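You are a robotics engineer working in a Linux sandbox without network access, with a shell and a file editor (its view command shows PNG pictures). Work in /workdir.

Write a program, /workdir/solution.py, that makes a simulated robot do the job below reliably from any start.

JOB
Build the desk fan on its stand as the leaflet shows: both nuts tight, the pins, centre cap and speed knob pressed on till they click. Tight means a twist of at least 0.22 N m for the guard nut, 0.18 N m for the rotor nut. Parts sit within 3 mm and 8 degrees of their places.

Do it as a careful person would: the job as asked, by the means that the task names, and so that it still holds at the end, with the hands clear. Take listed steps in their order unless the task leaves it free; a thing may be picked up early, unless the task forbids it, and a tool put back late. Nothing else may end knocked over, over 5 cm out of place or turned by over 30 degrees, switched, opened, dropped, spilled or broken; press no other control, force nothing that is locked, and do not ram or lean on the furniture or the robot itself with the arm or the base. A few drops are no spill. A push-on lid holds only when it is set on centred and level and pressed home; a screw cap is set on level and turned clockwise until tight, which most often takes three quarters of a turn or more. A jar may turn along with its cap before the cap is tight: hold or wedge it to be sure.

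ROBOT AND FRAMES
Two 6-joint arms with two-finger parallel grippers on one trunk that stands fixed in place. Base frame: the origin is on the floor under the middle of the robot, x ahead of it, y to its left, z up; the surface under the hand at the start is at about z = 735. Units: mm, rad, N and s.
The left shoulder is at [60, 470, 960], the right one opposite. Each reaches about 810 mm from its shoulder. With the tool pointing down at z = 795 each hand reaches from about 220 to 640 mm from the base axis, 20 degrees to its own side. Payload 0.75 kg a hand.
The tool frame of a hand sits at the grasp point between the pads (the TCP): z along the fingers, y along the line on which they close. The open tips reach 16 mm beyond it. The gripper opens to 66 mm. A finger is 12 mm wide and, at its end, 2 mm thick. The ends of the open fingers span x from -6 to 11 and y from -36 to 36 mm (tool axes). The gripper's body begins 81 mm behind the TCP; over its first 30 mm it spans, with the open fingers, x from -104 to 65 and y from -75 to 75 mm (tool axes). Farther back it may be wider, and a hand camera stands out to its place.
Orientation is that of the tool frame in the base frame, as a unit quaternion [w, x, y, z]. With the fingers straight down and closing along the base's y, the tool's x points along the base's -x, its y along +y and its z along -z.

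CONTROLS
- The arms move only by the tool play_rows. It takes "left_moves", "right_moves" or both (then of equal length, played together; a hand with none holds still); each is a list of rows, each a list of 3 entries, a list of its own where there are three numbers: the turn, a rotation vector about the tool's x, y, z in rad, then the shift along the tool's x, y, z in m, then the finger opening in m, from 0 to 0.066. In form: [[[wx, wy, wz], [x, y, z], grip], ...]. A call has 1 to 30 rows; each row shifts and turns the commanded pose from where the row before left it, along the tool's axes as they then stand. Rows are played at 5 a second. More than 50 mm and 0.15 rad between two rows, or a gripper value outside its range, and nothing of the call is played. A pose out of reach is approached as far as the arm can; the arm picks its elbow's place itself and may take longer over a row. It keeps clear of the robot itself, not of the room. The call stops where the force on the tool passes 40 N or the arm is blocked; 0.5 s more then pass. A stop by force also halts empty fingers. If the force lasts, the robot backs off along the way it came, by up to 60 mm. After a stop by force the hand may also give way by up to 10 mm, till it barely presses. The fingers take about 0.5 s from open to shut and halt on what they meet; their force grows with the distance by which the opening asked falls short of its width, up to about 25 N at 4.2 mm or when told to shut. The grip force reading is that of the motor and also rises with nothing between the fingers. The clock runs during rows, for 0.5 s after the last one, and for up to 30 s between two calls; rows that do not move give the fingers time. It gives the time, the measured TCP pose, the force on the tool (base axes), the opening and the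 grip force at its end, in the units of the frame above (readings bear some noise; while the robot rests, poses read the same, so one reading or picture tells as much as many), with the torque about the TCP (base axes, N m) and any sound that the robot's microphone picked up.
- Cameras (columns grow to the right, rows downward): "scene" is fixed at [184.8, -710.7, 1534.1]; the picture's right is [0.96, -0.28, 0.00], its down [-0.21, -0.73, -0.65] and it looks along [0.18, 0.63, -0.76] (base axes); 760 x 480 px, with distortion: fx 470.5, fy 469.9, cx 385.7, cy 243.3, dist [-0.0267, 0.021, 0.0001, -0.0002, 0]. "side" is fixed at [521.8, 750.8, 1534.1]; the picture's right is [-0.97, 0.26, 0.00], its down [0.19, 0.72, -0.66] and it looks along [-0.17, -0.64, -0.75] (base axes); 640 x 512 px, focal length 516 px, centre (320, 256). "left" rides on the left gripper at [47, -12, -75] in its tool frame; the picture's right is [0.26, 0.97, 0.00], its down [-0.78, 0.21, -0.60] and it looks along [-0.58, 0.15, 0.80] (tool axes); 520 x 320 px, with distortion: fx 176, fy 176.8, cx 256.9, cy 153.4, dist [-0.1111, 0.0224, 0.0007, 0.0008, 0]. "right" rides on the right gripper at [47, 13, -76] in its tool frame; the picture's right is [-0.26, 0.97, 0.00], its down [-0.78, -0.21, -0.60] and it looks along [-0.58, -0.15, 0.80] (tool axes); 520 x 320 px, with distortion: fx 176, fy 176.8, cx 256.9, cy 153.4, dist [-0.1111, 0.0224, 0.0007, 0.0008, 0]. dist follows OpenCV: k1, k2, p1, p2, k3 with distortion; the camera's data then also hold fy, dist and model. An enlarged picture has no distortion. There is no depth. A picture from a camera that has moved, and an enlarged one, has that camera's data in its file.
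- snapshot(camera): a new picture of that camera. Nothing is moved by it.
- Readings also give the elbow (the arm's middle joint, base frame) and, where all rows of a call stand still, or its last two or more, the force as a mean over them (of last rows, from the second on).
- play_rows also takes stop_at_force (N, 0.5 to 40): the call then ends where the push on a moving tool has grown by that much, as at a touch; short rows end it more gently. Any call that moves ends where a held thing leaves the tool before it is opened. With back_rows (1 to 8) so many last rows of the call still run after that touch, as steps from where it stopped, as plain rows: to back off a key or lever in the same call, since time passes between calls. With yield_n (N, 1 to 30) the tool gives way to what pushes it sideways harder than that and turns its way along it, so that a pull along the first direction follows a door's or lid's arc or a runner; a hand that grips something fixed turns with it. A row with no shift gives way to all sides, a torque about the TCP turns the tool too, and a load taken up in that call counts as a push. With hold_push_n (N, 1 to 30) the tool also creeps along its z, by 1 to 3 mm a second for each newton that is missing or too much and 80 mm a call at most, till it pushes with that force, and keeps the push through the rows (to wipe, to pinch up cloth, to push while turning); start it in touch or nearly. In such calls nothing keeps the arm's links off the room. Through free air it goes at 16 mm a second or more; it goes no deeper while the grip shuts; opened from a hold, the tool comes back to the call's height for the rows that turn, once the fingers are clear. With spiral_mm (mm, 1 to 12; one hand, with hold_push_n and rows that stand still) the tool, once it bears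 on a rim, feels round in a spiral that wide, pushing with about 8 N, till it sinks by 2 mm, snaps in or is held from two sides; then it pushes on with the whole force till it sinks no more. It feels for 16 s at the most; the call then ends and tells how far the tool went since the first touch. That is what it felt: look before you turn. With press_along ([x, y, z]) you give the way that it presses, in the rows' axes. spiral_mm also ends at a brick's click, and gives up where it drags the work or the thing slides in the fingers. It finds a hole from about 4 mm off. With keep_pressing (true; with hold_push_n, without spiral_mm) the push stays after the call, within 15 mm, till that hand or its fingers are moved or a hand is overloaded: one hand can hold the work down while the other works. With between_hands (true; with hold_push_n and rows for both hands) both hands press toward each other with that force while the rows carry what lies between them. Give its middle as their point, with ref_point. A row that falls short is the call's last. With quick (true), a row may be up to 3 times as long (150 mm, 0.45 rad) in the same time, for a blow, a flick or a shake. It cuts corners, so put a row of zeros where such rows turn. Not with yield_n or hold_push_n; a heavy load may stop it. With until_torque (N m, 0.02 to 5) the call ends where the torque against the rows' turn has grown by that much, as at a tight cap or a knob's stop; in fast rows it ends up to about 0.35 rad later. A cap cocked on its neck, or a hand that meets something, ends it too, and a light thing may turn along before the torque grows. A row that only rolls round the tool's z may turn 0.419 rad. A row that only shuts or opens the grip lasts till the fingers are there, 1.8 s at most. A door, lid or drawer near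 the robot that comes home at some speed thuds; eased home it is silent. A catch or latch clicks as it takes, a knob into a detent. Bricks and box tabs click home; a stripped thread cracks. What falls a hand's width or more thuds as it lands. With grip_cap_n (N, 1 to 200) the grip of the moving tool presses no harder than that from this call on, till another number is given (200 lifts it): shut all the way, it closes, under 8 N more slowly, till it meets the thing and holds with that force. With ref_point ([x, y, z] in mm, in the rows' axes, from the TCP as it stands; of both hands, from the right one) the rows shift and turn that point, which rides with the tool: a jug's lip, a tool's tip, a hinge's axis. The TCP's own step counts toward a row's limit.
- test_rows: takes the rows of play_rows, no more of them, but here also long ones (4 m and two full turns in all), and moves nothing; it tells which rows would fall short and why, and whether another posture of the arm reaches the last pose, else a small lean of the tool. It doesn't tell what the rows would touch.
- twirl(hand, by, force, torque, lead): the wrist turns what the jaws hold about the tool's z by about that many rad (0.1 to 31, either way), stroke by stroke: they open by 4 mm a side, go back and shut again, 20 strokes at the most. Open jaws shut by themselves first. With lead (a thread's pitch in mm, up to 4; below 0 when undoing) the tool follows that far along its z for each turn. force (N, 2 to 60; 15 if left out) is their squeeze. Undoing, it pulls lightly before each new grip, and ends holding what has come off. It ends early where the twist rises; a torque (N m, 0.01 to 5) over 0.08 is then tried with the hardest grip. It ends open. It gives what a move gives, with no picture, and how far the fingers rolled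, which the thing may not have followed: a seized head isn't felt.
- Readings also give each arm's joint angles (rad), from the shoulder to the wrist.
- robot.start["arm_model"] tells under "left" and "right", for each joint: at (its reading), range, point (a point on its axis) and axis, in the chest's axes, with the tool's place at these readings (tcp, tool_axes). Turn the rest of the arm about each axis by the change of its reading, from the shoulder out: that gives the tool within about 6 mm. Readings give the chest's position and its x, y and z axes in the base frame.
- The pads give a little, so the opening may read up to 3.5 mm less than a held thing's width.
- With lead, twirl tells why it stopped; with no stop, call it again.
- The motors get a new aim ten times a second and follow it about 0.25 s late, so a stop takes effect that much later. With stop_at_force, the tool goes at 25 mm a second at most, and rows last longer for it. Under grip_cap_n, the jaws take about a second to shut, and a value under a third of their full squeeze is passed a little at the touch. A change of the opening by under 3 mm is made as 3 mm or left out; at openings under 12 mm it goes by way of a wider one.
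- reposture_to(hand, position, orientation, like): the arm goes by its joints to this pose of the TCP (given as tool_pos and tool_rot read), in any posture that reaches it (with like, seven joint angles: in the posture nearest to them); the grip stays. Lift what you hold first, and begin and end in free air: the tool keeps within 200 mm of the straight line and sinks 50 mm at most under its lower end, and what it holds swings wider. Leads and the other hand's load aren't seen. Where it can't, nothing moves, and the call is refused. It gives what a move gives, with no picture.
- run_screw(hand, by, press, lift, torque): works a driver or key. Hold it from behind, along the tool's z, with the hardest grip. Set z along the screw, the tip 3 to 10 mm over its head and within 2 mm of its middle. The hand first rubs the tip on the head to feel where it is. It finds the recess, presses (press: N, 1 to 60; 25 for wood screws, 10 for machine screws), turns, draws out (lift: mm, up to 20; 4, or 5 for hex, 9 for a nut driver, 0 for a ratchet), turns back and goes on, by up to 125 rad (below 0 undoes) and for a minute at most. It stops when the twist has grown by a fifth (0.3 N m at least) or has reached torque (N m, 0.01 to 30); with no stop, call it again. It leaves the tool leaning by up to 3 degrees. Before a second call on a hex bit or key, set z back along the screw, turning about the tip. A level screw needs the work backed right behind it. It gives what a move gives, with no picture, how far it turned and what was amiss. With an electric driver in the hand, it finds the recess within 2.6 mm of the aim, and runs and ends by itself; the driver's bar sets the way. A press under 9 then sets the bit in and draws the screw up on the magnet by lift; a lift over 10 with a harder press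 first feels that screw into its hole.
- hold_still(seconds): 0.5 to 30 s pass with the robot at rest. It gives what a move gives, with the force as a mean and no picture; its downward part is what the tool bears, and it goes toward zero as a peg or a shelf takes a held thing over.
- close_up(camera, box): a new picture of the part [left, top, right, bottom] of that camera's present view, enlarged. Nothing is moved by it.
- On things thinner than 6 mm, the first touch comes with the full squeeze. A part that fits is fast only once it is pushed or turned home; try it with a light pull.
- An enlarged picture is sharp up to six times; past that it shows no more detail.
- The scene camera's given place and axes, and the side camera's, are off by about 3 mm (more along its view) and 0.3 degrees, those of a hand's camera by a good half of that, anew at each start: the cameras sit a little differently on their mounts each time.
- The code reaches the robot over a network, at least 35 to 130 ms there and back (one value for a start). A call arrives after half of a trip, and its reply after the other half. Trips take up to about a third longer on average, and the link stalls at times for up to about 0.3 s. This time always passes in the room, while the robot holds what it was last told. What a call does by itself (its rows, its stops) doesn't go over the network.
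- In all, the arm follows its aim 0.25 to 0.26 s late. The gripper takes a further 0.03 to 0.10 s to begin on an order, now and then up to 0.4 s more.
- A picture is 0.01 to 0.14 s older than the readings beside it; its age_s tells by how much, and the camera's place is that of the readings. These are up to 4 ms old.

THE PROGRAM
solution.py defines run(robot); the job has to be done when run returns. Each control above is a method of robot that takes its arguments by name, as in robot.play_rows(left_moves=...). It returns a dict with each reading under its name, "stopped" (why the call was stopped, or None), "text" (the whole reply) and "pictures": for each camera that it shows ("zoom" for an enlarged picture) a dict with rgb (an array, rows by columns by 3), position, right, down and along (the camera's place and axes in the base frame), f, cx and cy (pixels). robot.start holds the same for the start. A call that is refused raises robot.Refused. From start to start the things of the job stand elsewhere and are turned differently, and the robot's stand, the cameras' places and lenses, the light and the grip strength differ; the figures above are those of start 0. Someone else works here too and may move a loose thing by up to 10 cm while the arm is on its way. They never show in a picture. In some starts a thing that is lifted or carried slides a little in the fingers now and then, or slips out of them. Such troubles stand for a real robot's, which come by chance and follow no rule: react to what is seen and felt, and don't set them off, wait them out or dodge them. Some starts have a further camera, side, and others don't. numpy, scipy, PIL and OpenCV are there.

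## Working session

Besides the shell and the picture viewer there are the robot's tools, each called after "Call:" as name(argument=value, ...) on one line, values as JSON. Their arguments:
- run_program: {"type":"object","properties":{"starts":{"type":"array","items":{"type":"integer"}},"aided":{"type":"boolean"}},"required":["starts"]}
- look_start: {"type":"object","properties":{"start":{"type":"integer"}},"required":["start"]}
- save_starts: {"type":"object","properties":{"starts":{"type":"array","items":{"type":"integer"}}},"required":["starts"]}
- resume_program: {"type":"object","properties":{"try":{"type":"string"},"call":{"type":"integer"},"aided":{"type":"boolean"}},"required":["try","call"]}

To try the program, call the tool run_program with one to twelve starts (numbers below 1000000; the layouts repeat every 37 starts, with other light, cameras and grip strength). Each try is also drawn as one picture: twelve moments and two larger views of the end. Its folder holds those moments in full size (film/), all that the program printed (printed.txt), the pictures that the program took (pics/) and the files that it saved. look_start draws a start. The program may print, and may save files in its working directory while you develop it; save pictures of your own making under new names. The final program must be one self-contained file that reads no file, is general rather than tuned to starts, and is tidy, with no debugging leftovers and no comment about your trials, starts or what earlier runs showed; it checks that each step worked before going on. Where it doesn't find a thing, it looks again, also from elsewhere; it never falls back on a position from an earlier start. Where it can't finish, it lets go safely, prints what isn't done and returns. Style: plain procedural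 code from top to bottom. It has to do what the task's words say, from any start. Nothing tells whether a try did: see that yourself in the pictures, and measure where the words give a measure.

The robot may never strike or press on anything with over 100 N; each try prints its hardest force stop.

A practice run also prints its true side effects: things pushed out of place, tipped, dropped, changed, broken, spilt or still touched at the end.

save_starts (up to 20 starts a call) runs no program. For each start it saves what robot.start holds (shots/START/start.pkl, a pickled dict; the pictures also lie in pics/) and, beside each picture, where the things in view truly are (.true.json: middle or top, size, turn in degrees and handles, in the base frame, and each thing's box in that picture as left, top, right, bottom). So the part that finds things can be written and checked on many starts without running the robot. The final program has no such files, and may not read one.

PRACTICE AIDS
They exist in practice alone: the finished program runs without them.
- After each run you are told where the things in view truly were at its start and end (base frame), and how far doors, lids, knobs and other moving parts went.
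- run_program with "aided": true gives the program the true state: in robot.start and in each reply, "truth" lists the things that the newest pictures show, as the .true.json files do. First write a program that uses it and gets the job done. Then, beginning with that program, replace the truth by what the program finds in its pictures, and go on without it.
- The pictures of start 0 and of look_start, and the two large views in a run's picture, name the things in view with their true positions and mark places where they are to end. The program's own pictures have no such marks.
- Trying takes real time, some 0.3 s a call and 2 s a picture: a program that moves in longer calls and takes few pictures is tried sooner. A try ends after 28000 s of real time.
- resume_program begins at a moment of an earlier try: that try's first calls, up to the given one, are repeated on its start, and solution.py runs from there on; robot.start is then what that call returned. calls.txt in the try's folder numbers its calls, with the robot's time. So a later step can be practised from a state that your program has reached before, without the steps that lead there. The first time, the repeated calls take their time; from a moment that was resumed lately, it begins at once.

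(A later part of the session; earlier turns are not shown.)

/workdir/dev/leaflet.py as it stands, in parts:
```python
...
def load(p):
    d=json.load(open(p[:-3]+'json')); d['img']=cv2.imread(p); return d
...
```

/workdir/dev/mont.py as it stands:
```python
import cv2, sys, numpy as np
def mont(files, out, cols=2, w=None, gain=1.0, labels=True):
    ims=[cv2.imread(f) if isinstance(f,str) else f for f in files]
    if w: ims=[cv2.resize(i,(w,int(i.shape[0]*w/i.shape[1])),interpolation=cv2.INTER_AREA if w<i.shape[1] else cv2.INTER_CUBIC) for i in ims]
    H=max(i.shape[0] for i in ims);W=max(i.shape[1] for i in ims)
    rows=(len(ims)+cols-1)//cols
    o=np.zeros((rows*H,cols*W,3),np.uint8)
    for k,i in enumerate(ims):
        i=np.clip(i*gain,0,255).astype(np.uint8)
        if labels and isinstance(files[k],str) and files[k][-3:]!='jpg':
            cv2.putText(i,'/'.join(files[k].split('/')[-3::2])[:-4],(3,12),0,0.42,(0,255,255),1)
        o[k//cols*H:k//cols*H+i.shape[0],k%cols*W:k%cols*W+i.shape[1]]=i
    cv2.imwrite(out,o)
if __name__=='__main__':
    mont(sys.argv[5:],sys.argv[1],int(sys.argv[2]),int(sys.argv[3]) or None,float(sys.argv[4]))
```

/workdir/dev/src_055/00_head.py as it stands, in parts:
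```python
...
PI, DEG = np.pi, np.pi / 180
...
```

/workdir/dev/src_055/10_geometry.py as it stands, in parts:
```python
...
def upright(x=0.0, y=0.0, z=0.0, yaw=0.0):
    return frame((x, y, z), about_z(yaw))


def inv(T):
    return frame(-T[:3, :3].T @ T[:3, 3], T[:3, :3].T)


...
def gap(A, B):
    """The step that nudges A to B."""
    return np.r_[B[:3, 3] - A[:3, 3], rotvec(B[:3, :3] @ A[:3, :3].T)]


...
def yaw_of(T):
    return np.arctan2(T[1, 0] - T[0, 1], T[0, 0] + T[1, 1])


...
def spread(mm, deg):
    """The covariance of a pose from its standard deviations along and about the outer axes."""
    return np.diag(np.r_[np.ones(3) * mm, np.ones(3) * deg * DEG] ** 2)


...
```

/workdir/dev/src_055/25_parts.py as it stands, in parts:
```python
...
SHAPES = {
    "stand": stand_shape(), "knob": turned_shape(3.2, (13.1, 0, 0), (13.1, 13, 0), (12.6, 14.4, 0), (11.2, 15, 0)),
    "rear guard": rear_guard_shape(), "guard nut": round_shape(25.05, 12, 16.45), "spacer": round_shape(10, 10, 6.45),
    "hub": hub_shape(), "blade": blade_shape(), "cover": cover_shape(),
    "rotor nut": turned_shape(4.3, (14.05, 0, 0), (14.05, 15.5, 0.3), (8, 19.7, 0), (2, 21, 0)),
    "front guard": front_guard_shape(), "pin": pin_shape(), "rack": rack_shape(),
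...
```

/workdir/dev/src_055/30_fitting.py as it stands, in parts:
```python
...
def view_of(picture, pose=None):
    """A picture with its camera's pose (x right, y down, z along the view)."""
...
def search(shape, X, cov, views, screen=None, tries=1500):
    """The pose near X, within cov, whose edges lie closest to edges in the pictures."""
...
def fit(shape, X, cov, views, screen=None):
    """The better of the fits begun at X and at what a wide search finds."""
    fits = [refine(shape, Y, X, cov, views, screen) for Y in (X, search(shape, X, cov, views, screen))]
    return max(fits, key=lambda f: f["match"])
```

View /workdir/view/a.png

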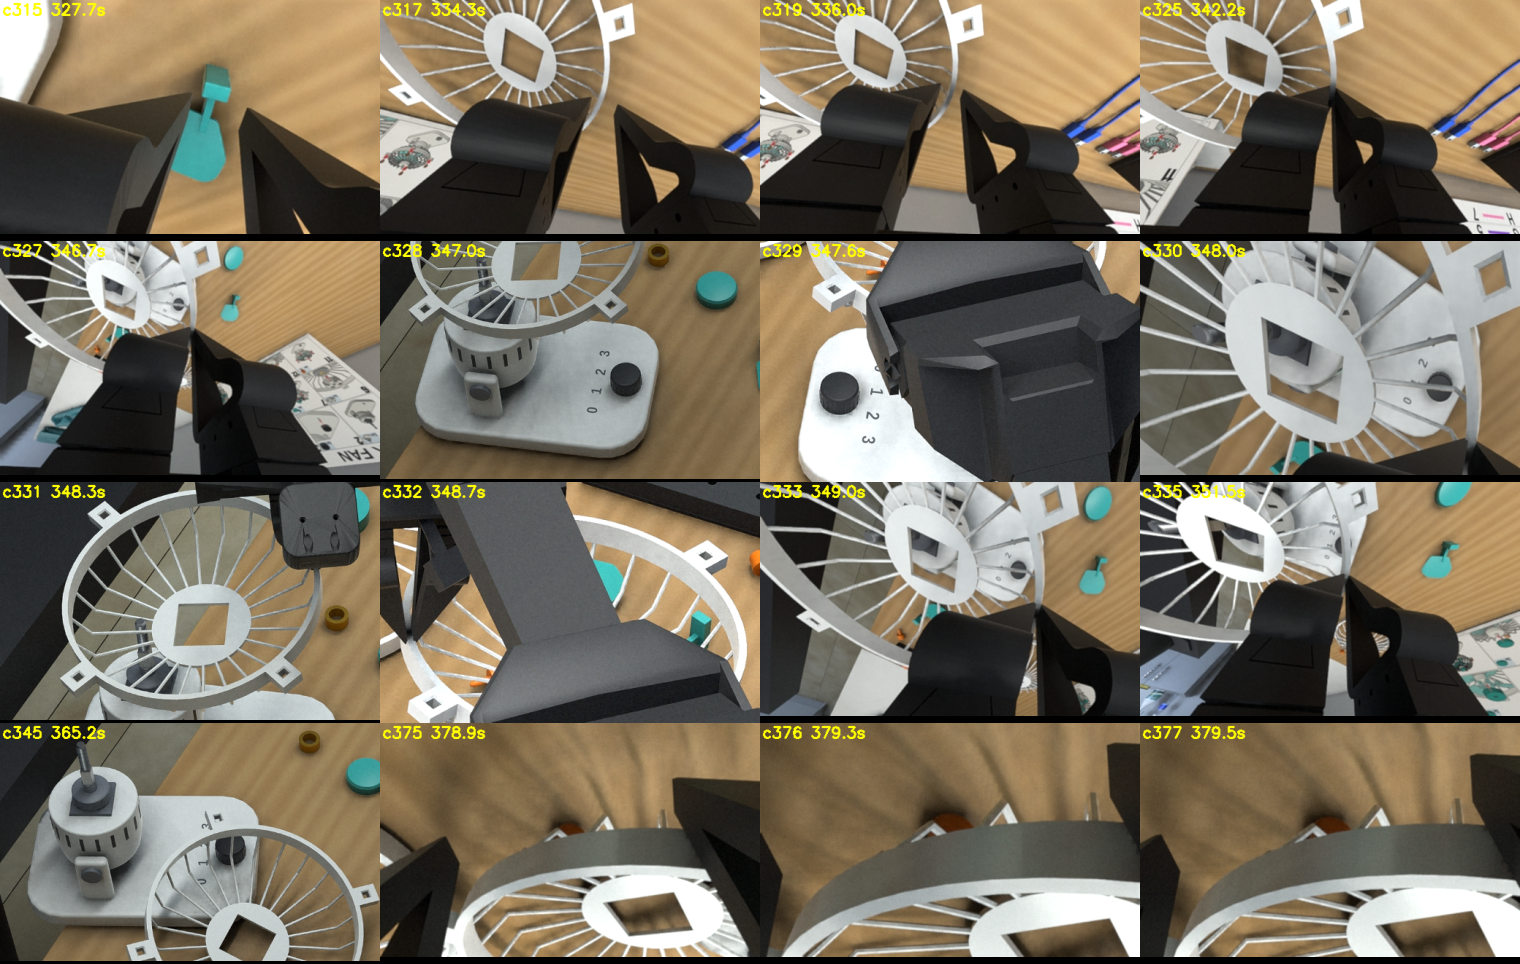

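```bash
cd /workdir; awk '$2>110 && $2<215' runs/056_start315/calls.txt | awk '{printf "%s:%s:%s ", $1,$2,substr($4,1,1)}' | fold -w 220; echo; python dev/mont.py view/b.png 3 520 1.3 runs/056_start315/film/0{0,3,4,5}_*.png runs/056_start315/pics/000_scene.png runs/056_start315/pics/000_side.png; cat runs/056_start315/pics/000_scene.json
```

```text
120:111.1:p 121:112.7:p 122:112.8:c 123:116.5:p 124:116.6:c 125:118.2:p 126:119.5:p 127:120.6:p 128:121.6:p 129:122.8:p 130:124.2:p 131:125.4:p 132:125.7:c 133:134.3:p 134:134.4:c 135:136.1:p 136:136.2:c 137:139.1:p 138:
139.9:p 139:140.7:p 140:141.5:p 141:142.3:p 142:144.0:p 143:150.6:p 144:155.4:p 145:156.8:p 146:158.2:p 147:159.4:p 148:161.0:p 149:161.2:c 150:161.5:c 151:161.8:c 152:165.8:p 153:165.9:c 154:167.4:p 155:167.5:c 156:168.
8:p 157:169.6:p 158:171.2:p 159:172.8:p 160:172.9:c 161:174.8:p 162:174.9:c 163:175.1:c 164:175.5:c 165:175.7:c 166:175.9:c 167:176.2:c 168:176.6:c 169:178.1:p 170:178.2:c 171:178.3:c 172:178.7:c 173:178.9:c 174:179.2:c 
175:179.4:c 176:179.6:c 177:181.1:p 178:181.2:c 179:181.4:c 180:182.3:p 181:183.1:p 182:183.9:p 183:184.7:p 184:185.6:p 185:186.4:p 186:188.0:p 187:189.0:p 188:205.8:p 189:208.0:p 190:208.1:c 191:209.3:p 192:210.5:p 193:
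212.6:p 194:212.7:c 
{"position": [774.5, -674.0, 1889.1], "right": [0.9102, 0.4141, 0.0], "down": [0.3293, -0.7239, -0.6063], "along": [-0.2511, 0.5519, -0.7952], "f": 628.7, "cx": 385.7, "cy": 243.3, "fy": 627.8, "dist": [-0.0267, 0.021, 0.0001, -0.0002, 0], "model": "radial", "age_s": 0.061}
```

View /workdir/view/b.png

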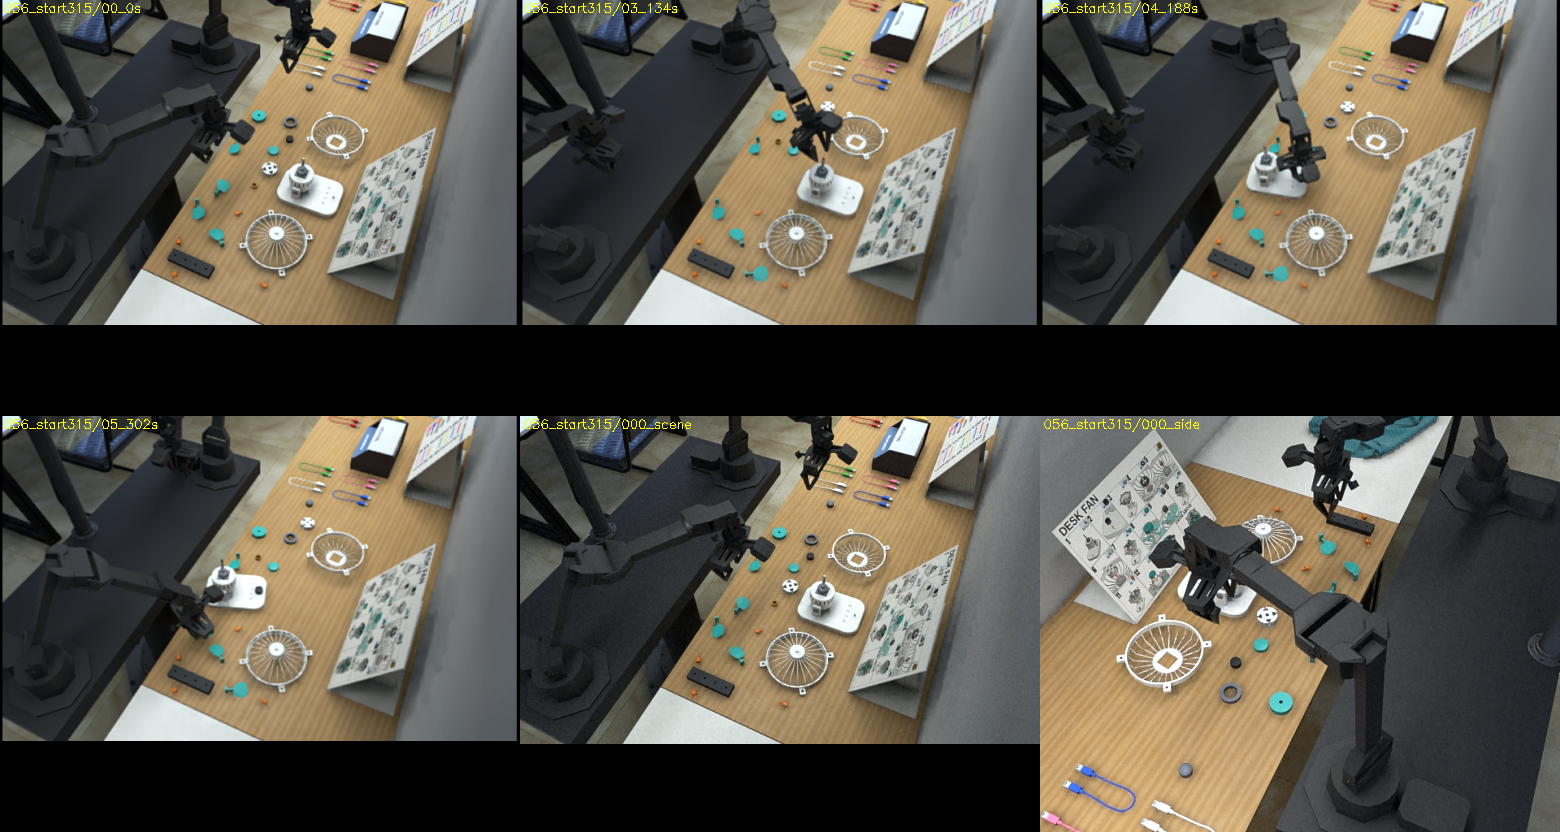

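```bash
cd /workdir; awk '$2>205 && $2<300' runs/056_start315/calls.txt | awk '{printf "%s:%s:%s ", $1,$2,substr($4,1,1)}' | fold -w 220; echo; dev/P 056_start315 5 310 149-151 162-165 178 179 190-235
```

```text
188:205.8:p 189:208.0:p 190:208.1:c 191:209.3:p 192:210.5:p 193:212.6:p 194:212.7:c 195:218.1:p 196:219.7:p 197:220.9:p 198:222.1:p 199:223.1:p 200:223.2:c 201:224.7:p 202:226.1:p 203:227.1:p 204:228.5:p 205:232.2:p 206:
232.3:c 207:232.7:c 208:233.0:c 209:233.3:c 210:233.7:c 211:234.0:c 212:234.2:c 213:234.5:c 214:234.8:c 215:235.0:c 216:235.2:c 217:235.5:c 218:235.8:c 219:236.0:c 220:236.2:c 221:236.4:c 222:236.7:c 223:237.2:c 224:237.
4:c 225:241.8:p 226:241.9:c 227:243.2:p 228:243.2:c 229:244.5:p 230:245.3:p 231:246.1:p 232:246.9:p 233:247.7:p 234:248.5:p 235:249.3:p 236:251.1:p 237:252.7:p 238:252.8:c 239:254.5:p 240:254.6:c 241:254.8:c 242:255.1:c 
243:255.4:c 244:255.6:c 245:255.8:c 246:256.0:c 247:257.3:p 248:257.4:c 249:257.6:c 250:257.9:c 251:258.2:c 252:258.4:c 253:258.5:c 254:258.7:c 255:260.2:p 256:260.3:c 257:260.5:c 258:261.4:p 259:262.2:p 260:263.1:p 261:
263.9:p 262:264.8:p 263:266.4:p 264:266.5:c 265:266.7:c 266:267.8:p 267:269.0:p 268:270.2:p 269:272.0:p 270:273.4:p 271:274.6:p 272:274.7:c 273:275.1:c 274:275.4:c 275:275.6:c 276:275.8:c 277:276.0:c 278:280.9:p 279:285.
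2:p 280:285.2:c 281:286.8:p 282:286.9:c 283:288.2:p 284:289.0:p 285:289.8:p 286:290.7:p 287:291.5:p 288:293.1:p 289:294.7:p 290:294.8:c 291:298.8:p 292:298.9:c 
909 909 33
```

View /workdir/view/a.png

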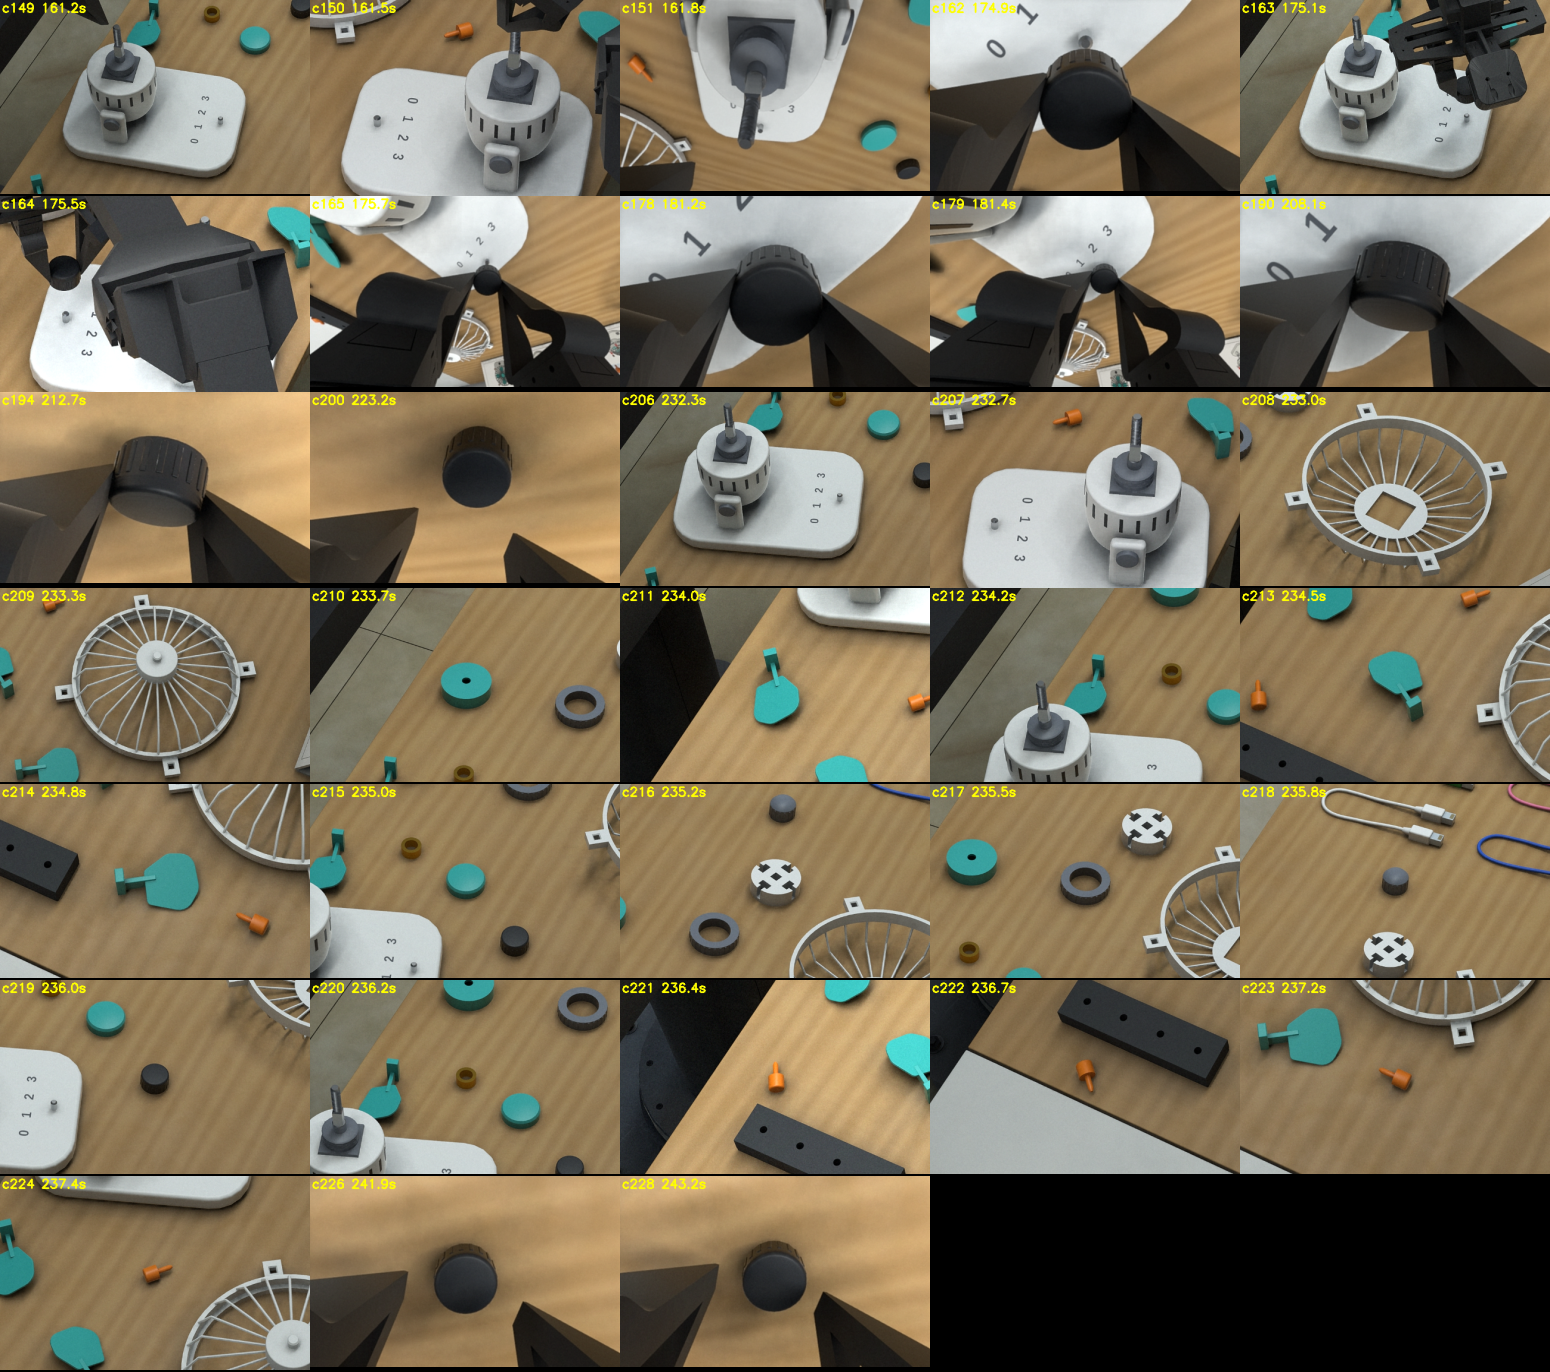

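```bash
cd /workdir; dev/P 056_start315 5 310 238-277
```

```text
909 909 25
```

View /workdir/view/a.png

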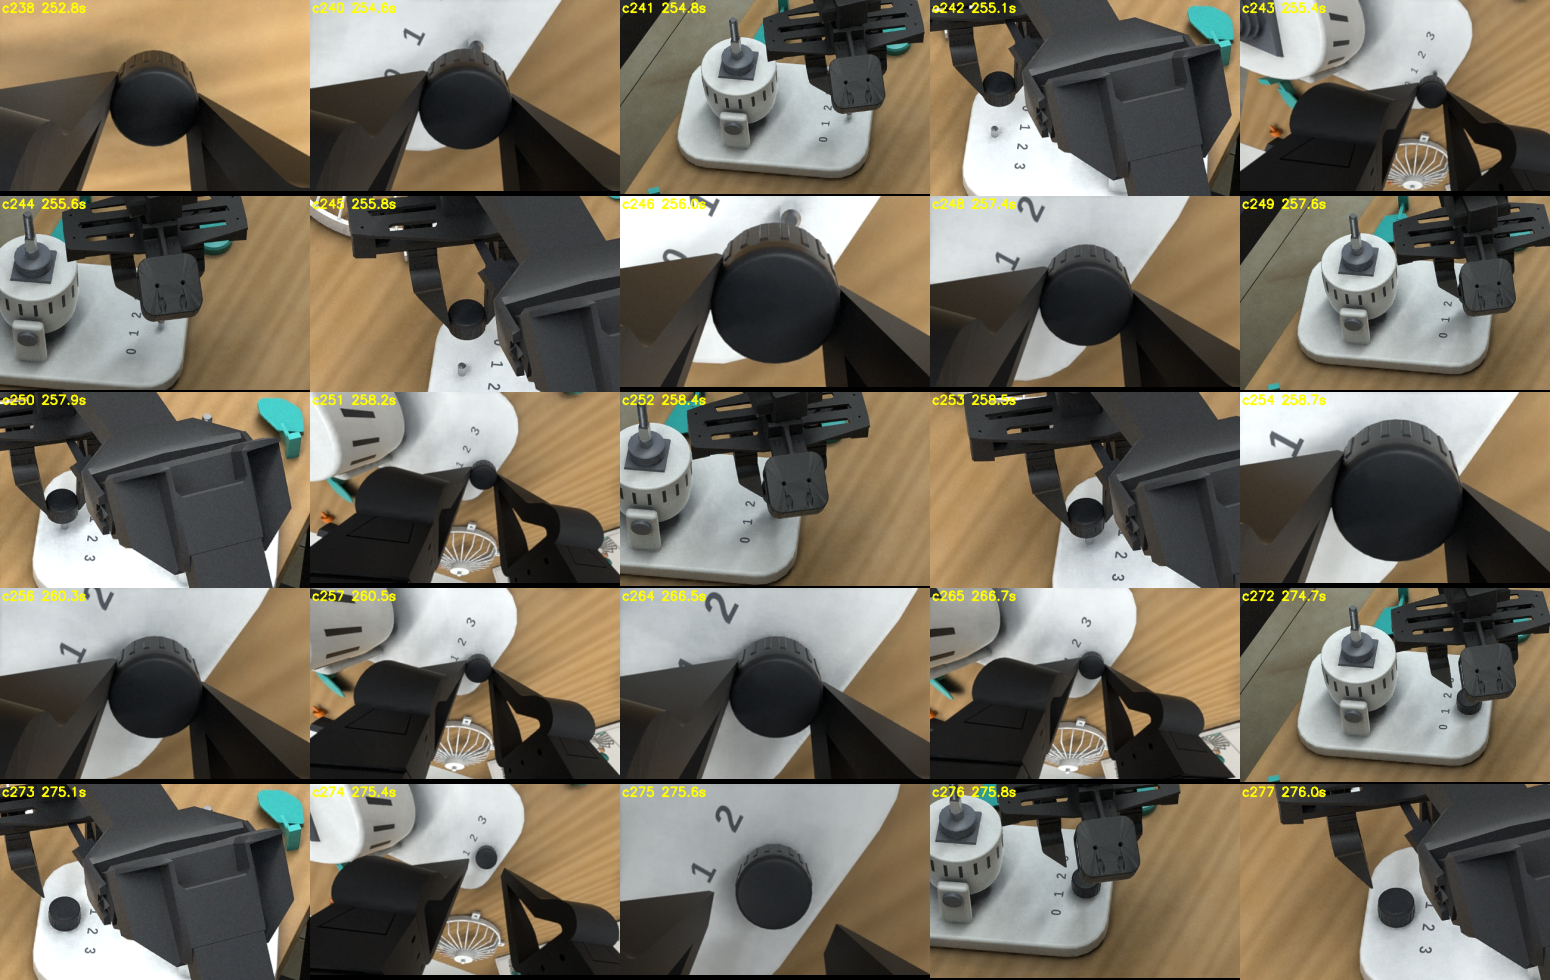

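```bash
cd /workdir; dev/P 056_start315 5 310 280-315 328; cp view/a.png view/c.png; python dev/mont.py view/b.png 2 760 1.3 runs/056_start315/film/0{4,5,6}_*.png
```

```text
909 909 11
```

View /workdir/view/c.png

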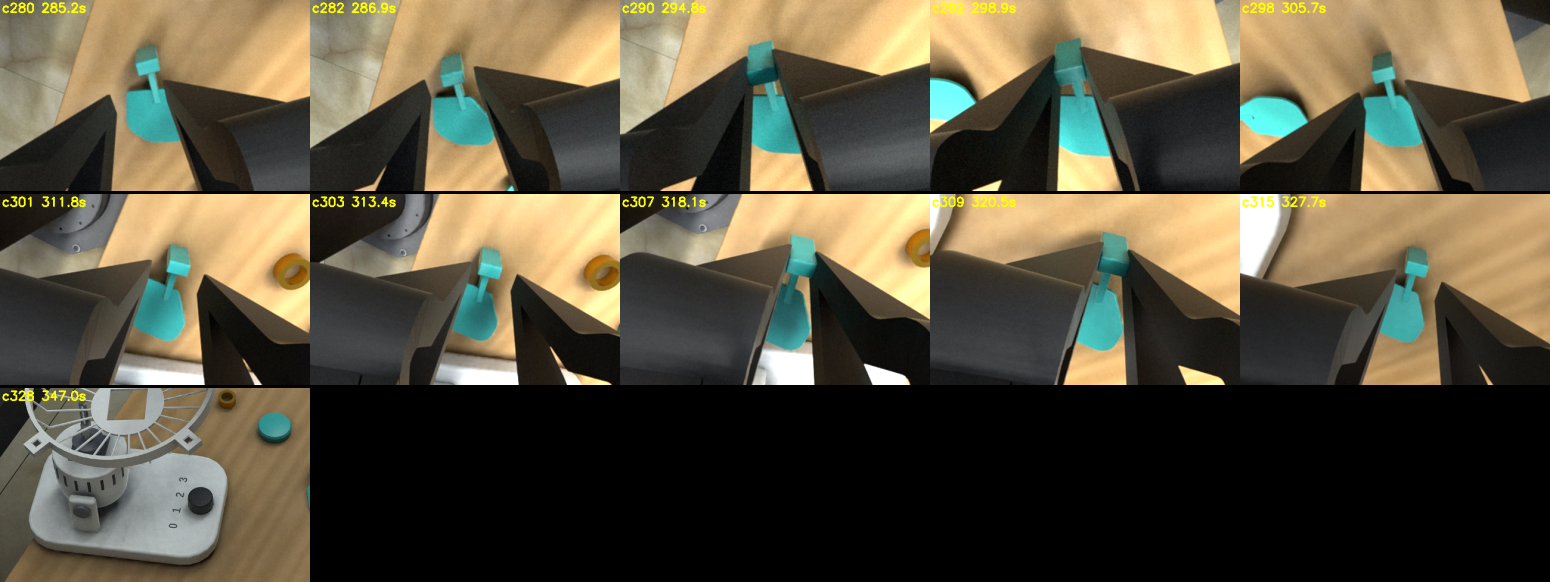

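View /workdir/view/b.png

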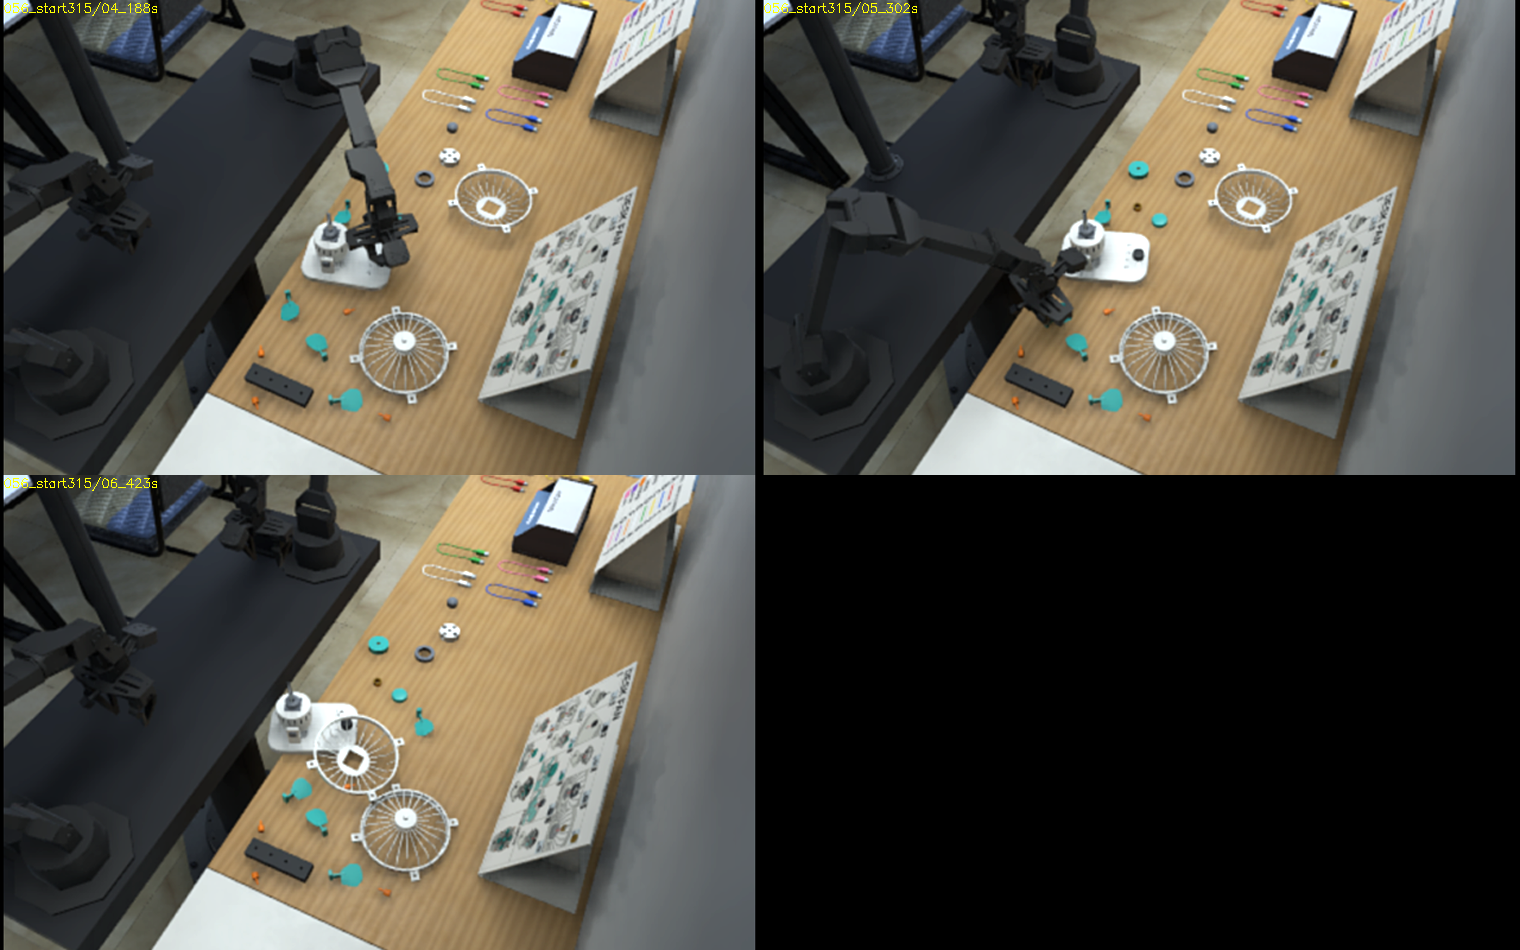

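```bash
cd /workdir; export OMP_NUM_THREADS=1; cat dev/lib.py | head -40; cat > dev/pp.py <<'EOF'
# offline access to a tidy run's pictures
exec(open('/workdir/dev/lib.py').read())
import glob,json
def pics_of(run):
    d='/workdir/runs/'+run;calls=[l.split() for l in open(d+'/calls.txt')]
    cu=[int(c[0]) for c in calls if c[3] in('close_up','snapshot')]
    pics=[p for p in sorted(glob.glob(d+'/pics/*.png'),key=lambda p:int(p.split('/')[-1].split('_')[0])) if 'zoom' in p]
    return dict(zip(cu,pics))
def load_view(p):
    j=json.load(open(p[:-4]+'.json'));j['rgb']=cv2.imread(p)[:,:,::-1].copy();return view_of(j)
EOF
cat > /tmp/a.py <<'EOF'
exec(open('/workdir/dev/pp.py').read())
P=pics_of('056_start315')
for c in (149,163,206,241,272,328,329,345):
    v=load_view(P[c]);best=None
    for x in (250,280,310,340):
      for y in (-20,10,40):
        for yaw in (95,110):
            f=fit(SHAPES['stand'],upright(x,y,735,yaw*DEG),spread((12,12,1),(.3,.3,8)),[v])
            if best is None or f['match']*min(f['count'],200)>best['match']*min(best['count'],200): best=f
    print(c,best['pose'][:3,3].round(1),round(yaw_of(best['pose'])/DEG,1),round(best['match'],2),round(best['count']))
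for c in (325,327,330,333,335): print(c,load_view(P[c])['pose'][:3,3],json.load(open(P[c][:-4]+'.json'))['along'])
EOF
python /tmp/a.py
```

```text
import glob as _g, sys as _s
_s.path.insert(0,'/workdir/dev')
for _f in sorted(_g.glob('/workdir/dev/src/*.py')): exec(compile(open(_f).read(),_f,'exec'))
import pickle, json, time
from mont import mont
np.set_printoptions(precision=2,suppress=True,linewidth=200)
def draw(view, items, screen=None, scale=1, gain=1.2, text=None):
    im=np.clip(view['rgb'][:,:,::-1]*gain,0,255).astype(np.uint8)
    if scale!=1: im=cv2.resize(im,None,fx=scale,fy=scale,interpolation=cv2.INTER_CUBIC)
    im=np.ascontiguousarray(im)
    for k,(shape,X) in enumerate(items):
        m=sample(shape,X,view,screen,4.0,1500)
        if not len(m['w']): continue
        uv,n,J=imaged(m,X,view);off,cl=nearest_edges(view,uv,n,2.5)
        for p,ok in zip((uv+0.5)*scale-0.5,(cl>0.5)&(abs(off)<1.3)):
            cv2.circle(im,tuple(int(v) for v in np.round(p*16)),10,((0,255,0),(255,255,0),(0,255,255))[k%3] if ok else (0,0,255),-1,cv2.LINE_AA,4)
    if text: cv2.putText(im,text,(3,14),0,0.45,(0,255,255),1)
    return im
def say(*a): print(*a)
def seen(*a): pass
149 [326.3  28.  733.6] 103.4 0.88 761
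163 [326.5  27.8 733.8] 103.4 0.86 761
206 [315.4  30.  733.7] 108.7 0.88 763
241 [315.5  29.9 734. ] 108.7 0.85 764
272 [315.3  30.1 734. ] 108.8 0.82 763
328 [286.9  22.1 733.7] 106.1 0.68 761
329 [262.5 -30.4 734.8] 110.6 0.2 769
345 [247.2   6.6 733.3] 113.0 0.77 762
325 [548.3 396.  886.7] [0.5673, 0.2152, -0.7949]
327 [ 360.5  115.8 1041.6] [0.4496, -0.4096, -0.7938]
330 [ 360.3  115.8 1041.7] [0.4492, -0.4098, -0.7939]
333 [ 360.2  115.9 1041.8] [0.4489, -0.41, -0.794]
335 [335.  107.6 976.7] [0.3211, -0.5431, -0.7758]
```

```bash
cd /workdir; export OMP_NUM_THREADS=1; cat > /tmp/b.py <<'EOF'
import glob,re,numpy as np
for d in sorted(glob.glob('/workdir/runs/04[3-9]_*')+glob.glob('/workdir/runs/05[0-4]_*')):
    try: L=open(d+'/log.txt').read().split('\n')
    except: continue
    step=''
    for l in L:
        m=re.search(r'===== (.*)',l)
        if m: step=m.group(1)[:14]
        m=re.search(r'see \d+ (\w+) stand m(\S+) n(\d+) s(\d+)\s+\[(.*?)\]',l)
        if m and step and not step.startswith('stand'):
            g=np.array(m.group(5).split(),float)
            if np.hypot(*g[:2])>9: print(d.split('/')[-1],step,l[:110])
EOF
python /tmp/b.py | cut -c1-150 | head -50
cat > /tmp/a.py <<'EOF'
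exec(open('/workdir/dev/pp.py').read())
P=pics_of('056_start315')
v=load_view(P[325]);best=None
for yaw in range(0,90,10):
  for dz in (20,35):
    f=fit(SHAPES['rear guard'],upright(602,326,735+dz,yaw*DEG),spread((12,12,8),(4,4,5)),[v])
    if best is None or f['match']*min(f['count'],200)>best['match']*min(best['count'],200): best=f
rel=inv(v['pose'])@best['pose'];print(best['match'],best['pose'][:3,3])
for c in (327,333,335):
    v=load_view(P[c]);f=max((fit(SHAPES['rear guard'],v['pose']@rel,spread(s,s),[v]) for s in (2,5,10)),key=lambda f:f['match']);print(c,f['match'],gap(v['pose']@rel,f['pose'])*[1,1,1,57,57,57],f['pose'][:3,3])
EOF
python /tmp/a.py
```

```text
049_start11 blade 4  883.8 c813   see 399 left stand m0.87 n101 s4  [-8.8  4.7 -0.1] [ 0.  -0.  -2.7]
054_start71 cap 1631.8 c1621   see 939 left stand m0.66 n41 s4  [-4.   8.3  0.1] [-0.  -0.  -2.3]
0.7522156965605318 [597.64 330.76 754.82]
327 0.7090956928934394 [  4.1    6.26 -17.21   6.65  -3.17   1.4 ] [328.82  50.33 891.51]
333 0.7355449947521961 [  4.12   6.49 -17.41   6.7   -3.37   1.23] [328.43  50.64 891.54]
335 0.7528792564385477 [-7.89  1.15 10.42  1.33 13.99  0.03] [270.72  28.53 866.84]
```

View /workdir/runs/056_start447/film.png

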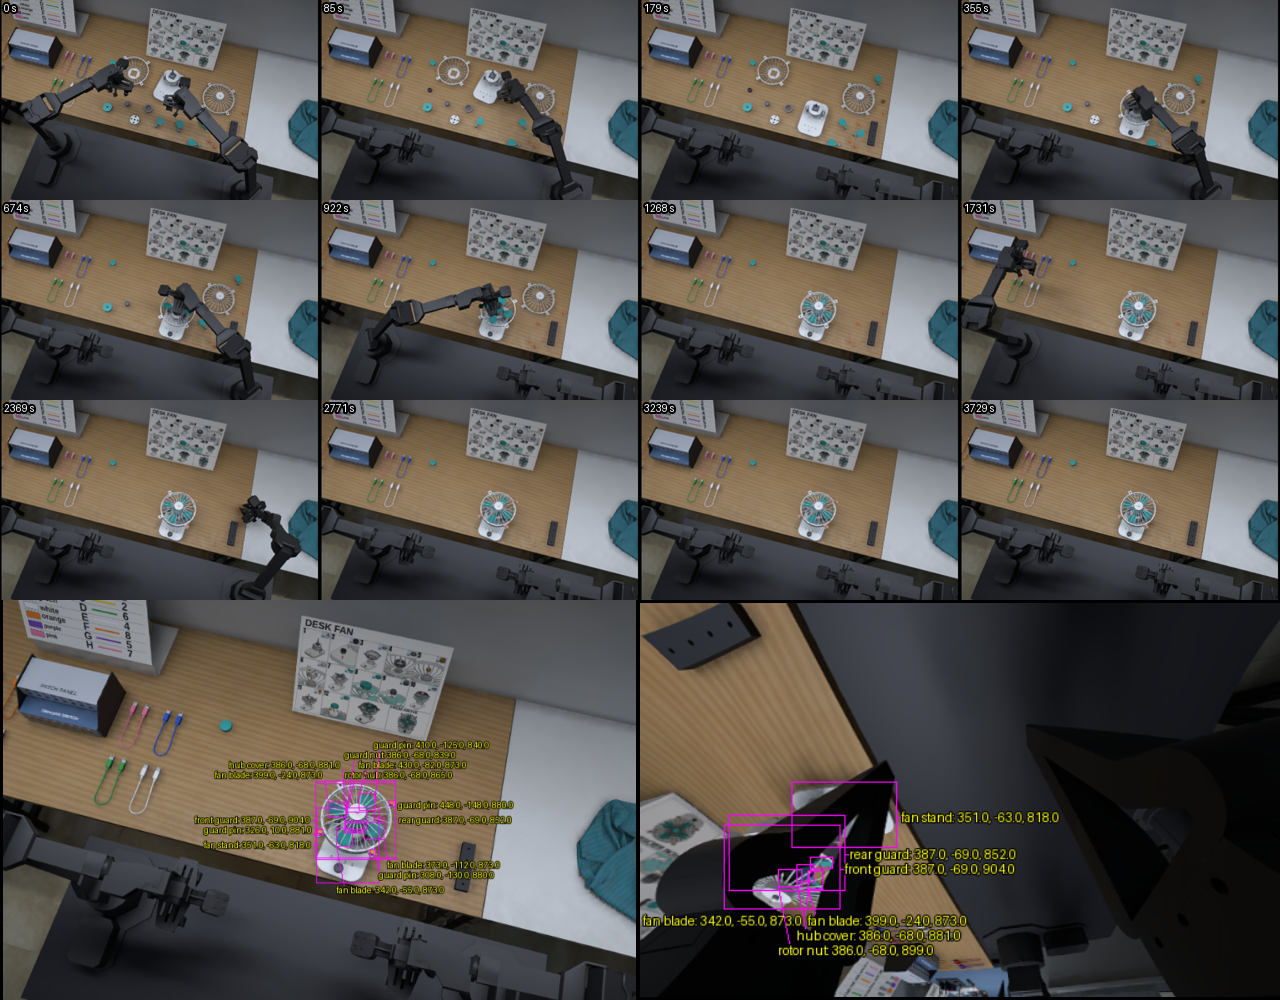

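```bash
cd /workdir; awk '$2>1330 && $2<1560' runs/056_start447/calls.txt | awk '{printf "%s:%s:%s ", $1,int($2),substr($4,1,1)}' | fold -w 220; echo
```

```text
1468:1331:p 1469:1334:p 1470:1335:c 1471:1335:c 1472:1335:c 1473:1335:c 1474:1335:c 1475:1335:c 1476:1339:p 1477:1342:p 1478:1342:c 1479:1342:c 1480:1342:c 1481:1342:c 1482:1342:c 1483:1342:c 1484:1346:p 1485:1350:p 1486
:1351:c 1487:1351:c 1488:1351:c 1489:1351:c 1490:1351:c 1491:1351:c 1492:1356:p 1493:1360:p 1494:1360:c 1495:1360:c 1496:1360:c 1497:1360:c 1498:1360:c 1499:1365:p 1500:1368:p 1501:1368:c 1502:1369:c 1503:1369:c 1504:136
9:c 1505:1373:p 1506:1376:p 1507:1376:c 1508:1377:c 1509:1377:c 1510:1377:c 1511:1381:p 1512:1382:p 1513:1382:c 1514:1382:c 1515:1383:c 1516:1385:p 1517:1387:p 1518:1387:c 1519:1387:c 1520:1387:c 1521:1390:p 1522:1390:c 
1523:1391:c 1524:1391:c 1525:1392:p 1526:1393:p 1527:1395:p 1528:1396:p 1529:1397:p 1530:1397:c 1531:1398:c 1532:1398:c 1533:1398:c 1534:1399:c 1535:1399:c 1536:1400:c 1537:1400:c 1538:1400:c 1539:1401:p 1540:1402:p 1541
:1404:p 1542:1405:p 1543:1406:p 1544:1410:p 1545:1410:c 1546:1410:c 1547:1411:c 1548:1411:c 1549:1412:c 1550:1412:c 1551:1412:c 1552:1413:c 1553:1419:p 1554:1419:c 1555:1419:c 1556:1420:p 1557:1421:p 1558:1422:p 1559:142
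4:p 1560:1425:p 1561:1429:p 1562:1429:c 1563:1430:c 1564:1430:c 1565:1431:c 1566:1431:c 1567:1431:c 1568:1432:c 1569:1432:c 1570:1432:c 1571:1432:c 1572:1432:c 1573:1432:c 1574:1433:c 1575:1433:c 1576:1433:c 1577:1433:c 
1578:1433:c 1579:1433:c 1580:1435:c 1581:1435:c 1582:1435:c 1583:1435:c 1584:1435:c 1585:1435:c 1586:1435:c 1587:1435:c 1588:1435:c 1589:1435:c 1590:1439:p 1591:1439:c 1592:1439:c 1593:1440:c 1594:1440:c 1595:1440:c 1596
:1440:c 1597:1443:p 1598:1445:p 1599:1445:c 1600:1445:c 1601:1445:c 1602:1446:c 1603:1448:p 1604:1451:p 1605:1451:c 1606:1452:c 1607:1452:c 1608:1452:c 1609:1452:c 1610:1452:c 1611:1456:p 1612:1458:p 1613:1458:c 1614:145
9:c 1615:1459:c 1616:1459:c 1617:1459:c 1618:1463:p 1619:1465:p 1620:1465:c 1621:1466:c 1622:1466:c 1623:1466:c 1624:1466:c 1625:1469:p 1626:1472:p 1627:1472:c 1628:1472:c 1629:1473:c 1630:1473:c 1631:1476:p 1632:1479:p 
1633:1479:c 1634:1479:c 1635:1479:c 1636:1479:c 1637:1479:c 1638:1480:c 1639:1483:p 1640:1486:p 1641:1486:c 1642:1487:c 1643:1487:c 1644:1487:c 1645:1487:c 1646:1487:c 1647:1491:p 1648:1495:p 1649:1495:c 1650:1495:c 1651
:1495:c 1652:1495:c 1653:1495:c 1654:1495:c 1655:1500:p 1656:1504:p 1657:1504:c 1658:1504:c 1659:1504:c 1660:1504:c 1661:1504:c 1662:1509:p 1663:1513:p 1664:1513:c 1665:1513:c 1666:1513:c 1667:1513:c 1668:1517:p 1669:152
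1:p 1670:1521:c 1671:1521:c 1672:1521:c 1673:1521:c 1674:1525:p 1675:1527:p 1676:1527:c 1677:1527:c 1678:1527:c 1679:1529:p 1680:1531:p 1681:1531:c 1682:1531:c 1683:1531:c 1684:1533:p 1685:1533:c 1686:1533:c 1687:1533:c 
1688:1534:c 1689:1534:c 1690:1534:c 1691:1534:c 1692:1534:c 1693:1534:c 1694:1534:c 1695:1536:c 1696:1536:c 1697:1536:c 1698:1536:c 1699:1536:c 1700:1537:c 1701:1537:c 1702:1537:c 1703:1537:c 1704:1537:c 1705:1541:p 1706
:1541:c 1707:1541:c 1708:1541:c 1709:1541:c 1710:1541:c 1711:1542:c 1712:1545:p 1713:1547:p 1714:1547:c 1715:1547:c 1716:1547:c 1717:1547:c 1718:1550:p 1719:1553:p 1720:1554:c 1721:1554:c 1722:1554:c 1723:1554:c 1724:155
4:c 1725:1554:c 1726:1558:p 
```

```bash
cd /workdir; awk '$2>1180 && $2<1300' runs/056_start447/calls.txt | awk '{printf "%s:%s:%s ", $1,int($2),substr($4,1,1)}' | fold -w 220; echo
```

```text
1297:1180:p 1298:1181:c 1299:1181:c 1300:1182:c 1301:1182:c 1302:1182:c 1303:1183:c 1304:1183:c 1305:1183:c 1306:1183:c 1307:1190:p 1308:1190:c 1309:1191:p 1310:1191:c 1311:1193:p 1312:1195:p 1313:1196:p 1314:1196:c 1315
:1201:p 1316:1201:c 1317:1202:c 1318:1202:c 1319:1202:c 1320:1203:c 1321:1203:c 1322:1204:c 1323:1204:c 1324:1205:c 1325:1205:c 1326:1206:p 1327:1207:c 1328:1207:c 1329:1208:c 1330:1208:c 1331:1209:c 1332:1209:c 1333:120
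9:c 1334:1210:c 1335:1210:c 1336:1210:c 1337:1212:p 1338:1212:c 1339:1213:c 1340:1213:c 1341:1214:p 1342:1216:p 1343:1216:c 1344:1216:c 1345:1217:c 1346:1218:p 1347:1218:p 1348:1219:p 1349:1220:p 1350:1221:p 1351:1222:p 
1352:1223:p 1353:1224:p 1354:1225:p 1355:1225:c 1356:1226:c 1357:1226:c 1358:1227:c 1359:1227:c 1360:1227:c 1361:1228:c 1362:1228:c 1363:1228:c 1364:1229:c 1365:1229:c 1366:1230:c 1367:1244:p 1368:1244:c 1369:1246:p 1370
:1246:c 1371:1247:p 1372:1249:p 1373:1250:p 1374:1251:c 1375:1257:p 1376:1258:p 1377:1259:p 1378:1260:p 1379:1262:p 1380:1264:p 1381:1268:p 1382:1268:c 1383:1268:c 1384:1269:c 1385:1269:c 1386:1270:c 1387:1270:c 1388:127
0:c 1389:1270:c 1390:1276:p 1391:1276:c 1392:1276:c 1393:1277:p 1394:1278:p 1395:1279:p 1396:1281:p 1397:1282:p 1398:1285:p 1399:1285:c 1400:1286:c 1401:1286:c 1402:1287:c 1403:1287:c 1404:1287:c 1405:1288:c 1406:1288:c 
1407:1288:c 1408:1288:c 1409:1288:c 1410:1288:c 1411:1288:c 1412:1289:c 1413:1289:c 1414:1289:c 1415:1289:c 1416:1289:c 1417:1290:c 1418:1290:c 1419:1290:c 1420:1291:c 1421:1291:c 1422:1291:c 1423:1291:c 1424:1291:c 1425
:1291:c 1426:1291:c 1427:1295:p 1428:1295:c 1429:1295:c 1430:1295:c 1431:1295:c 1432:1295:c 1433:1295:c 1434:1299:p 
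```

```bash
cd /workdir; dev/P 056_start447 4 380 1366-1374 1382-1392 1399-1405
```

```text
2775 2775 21
```

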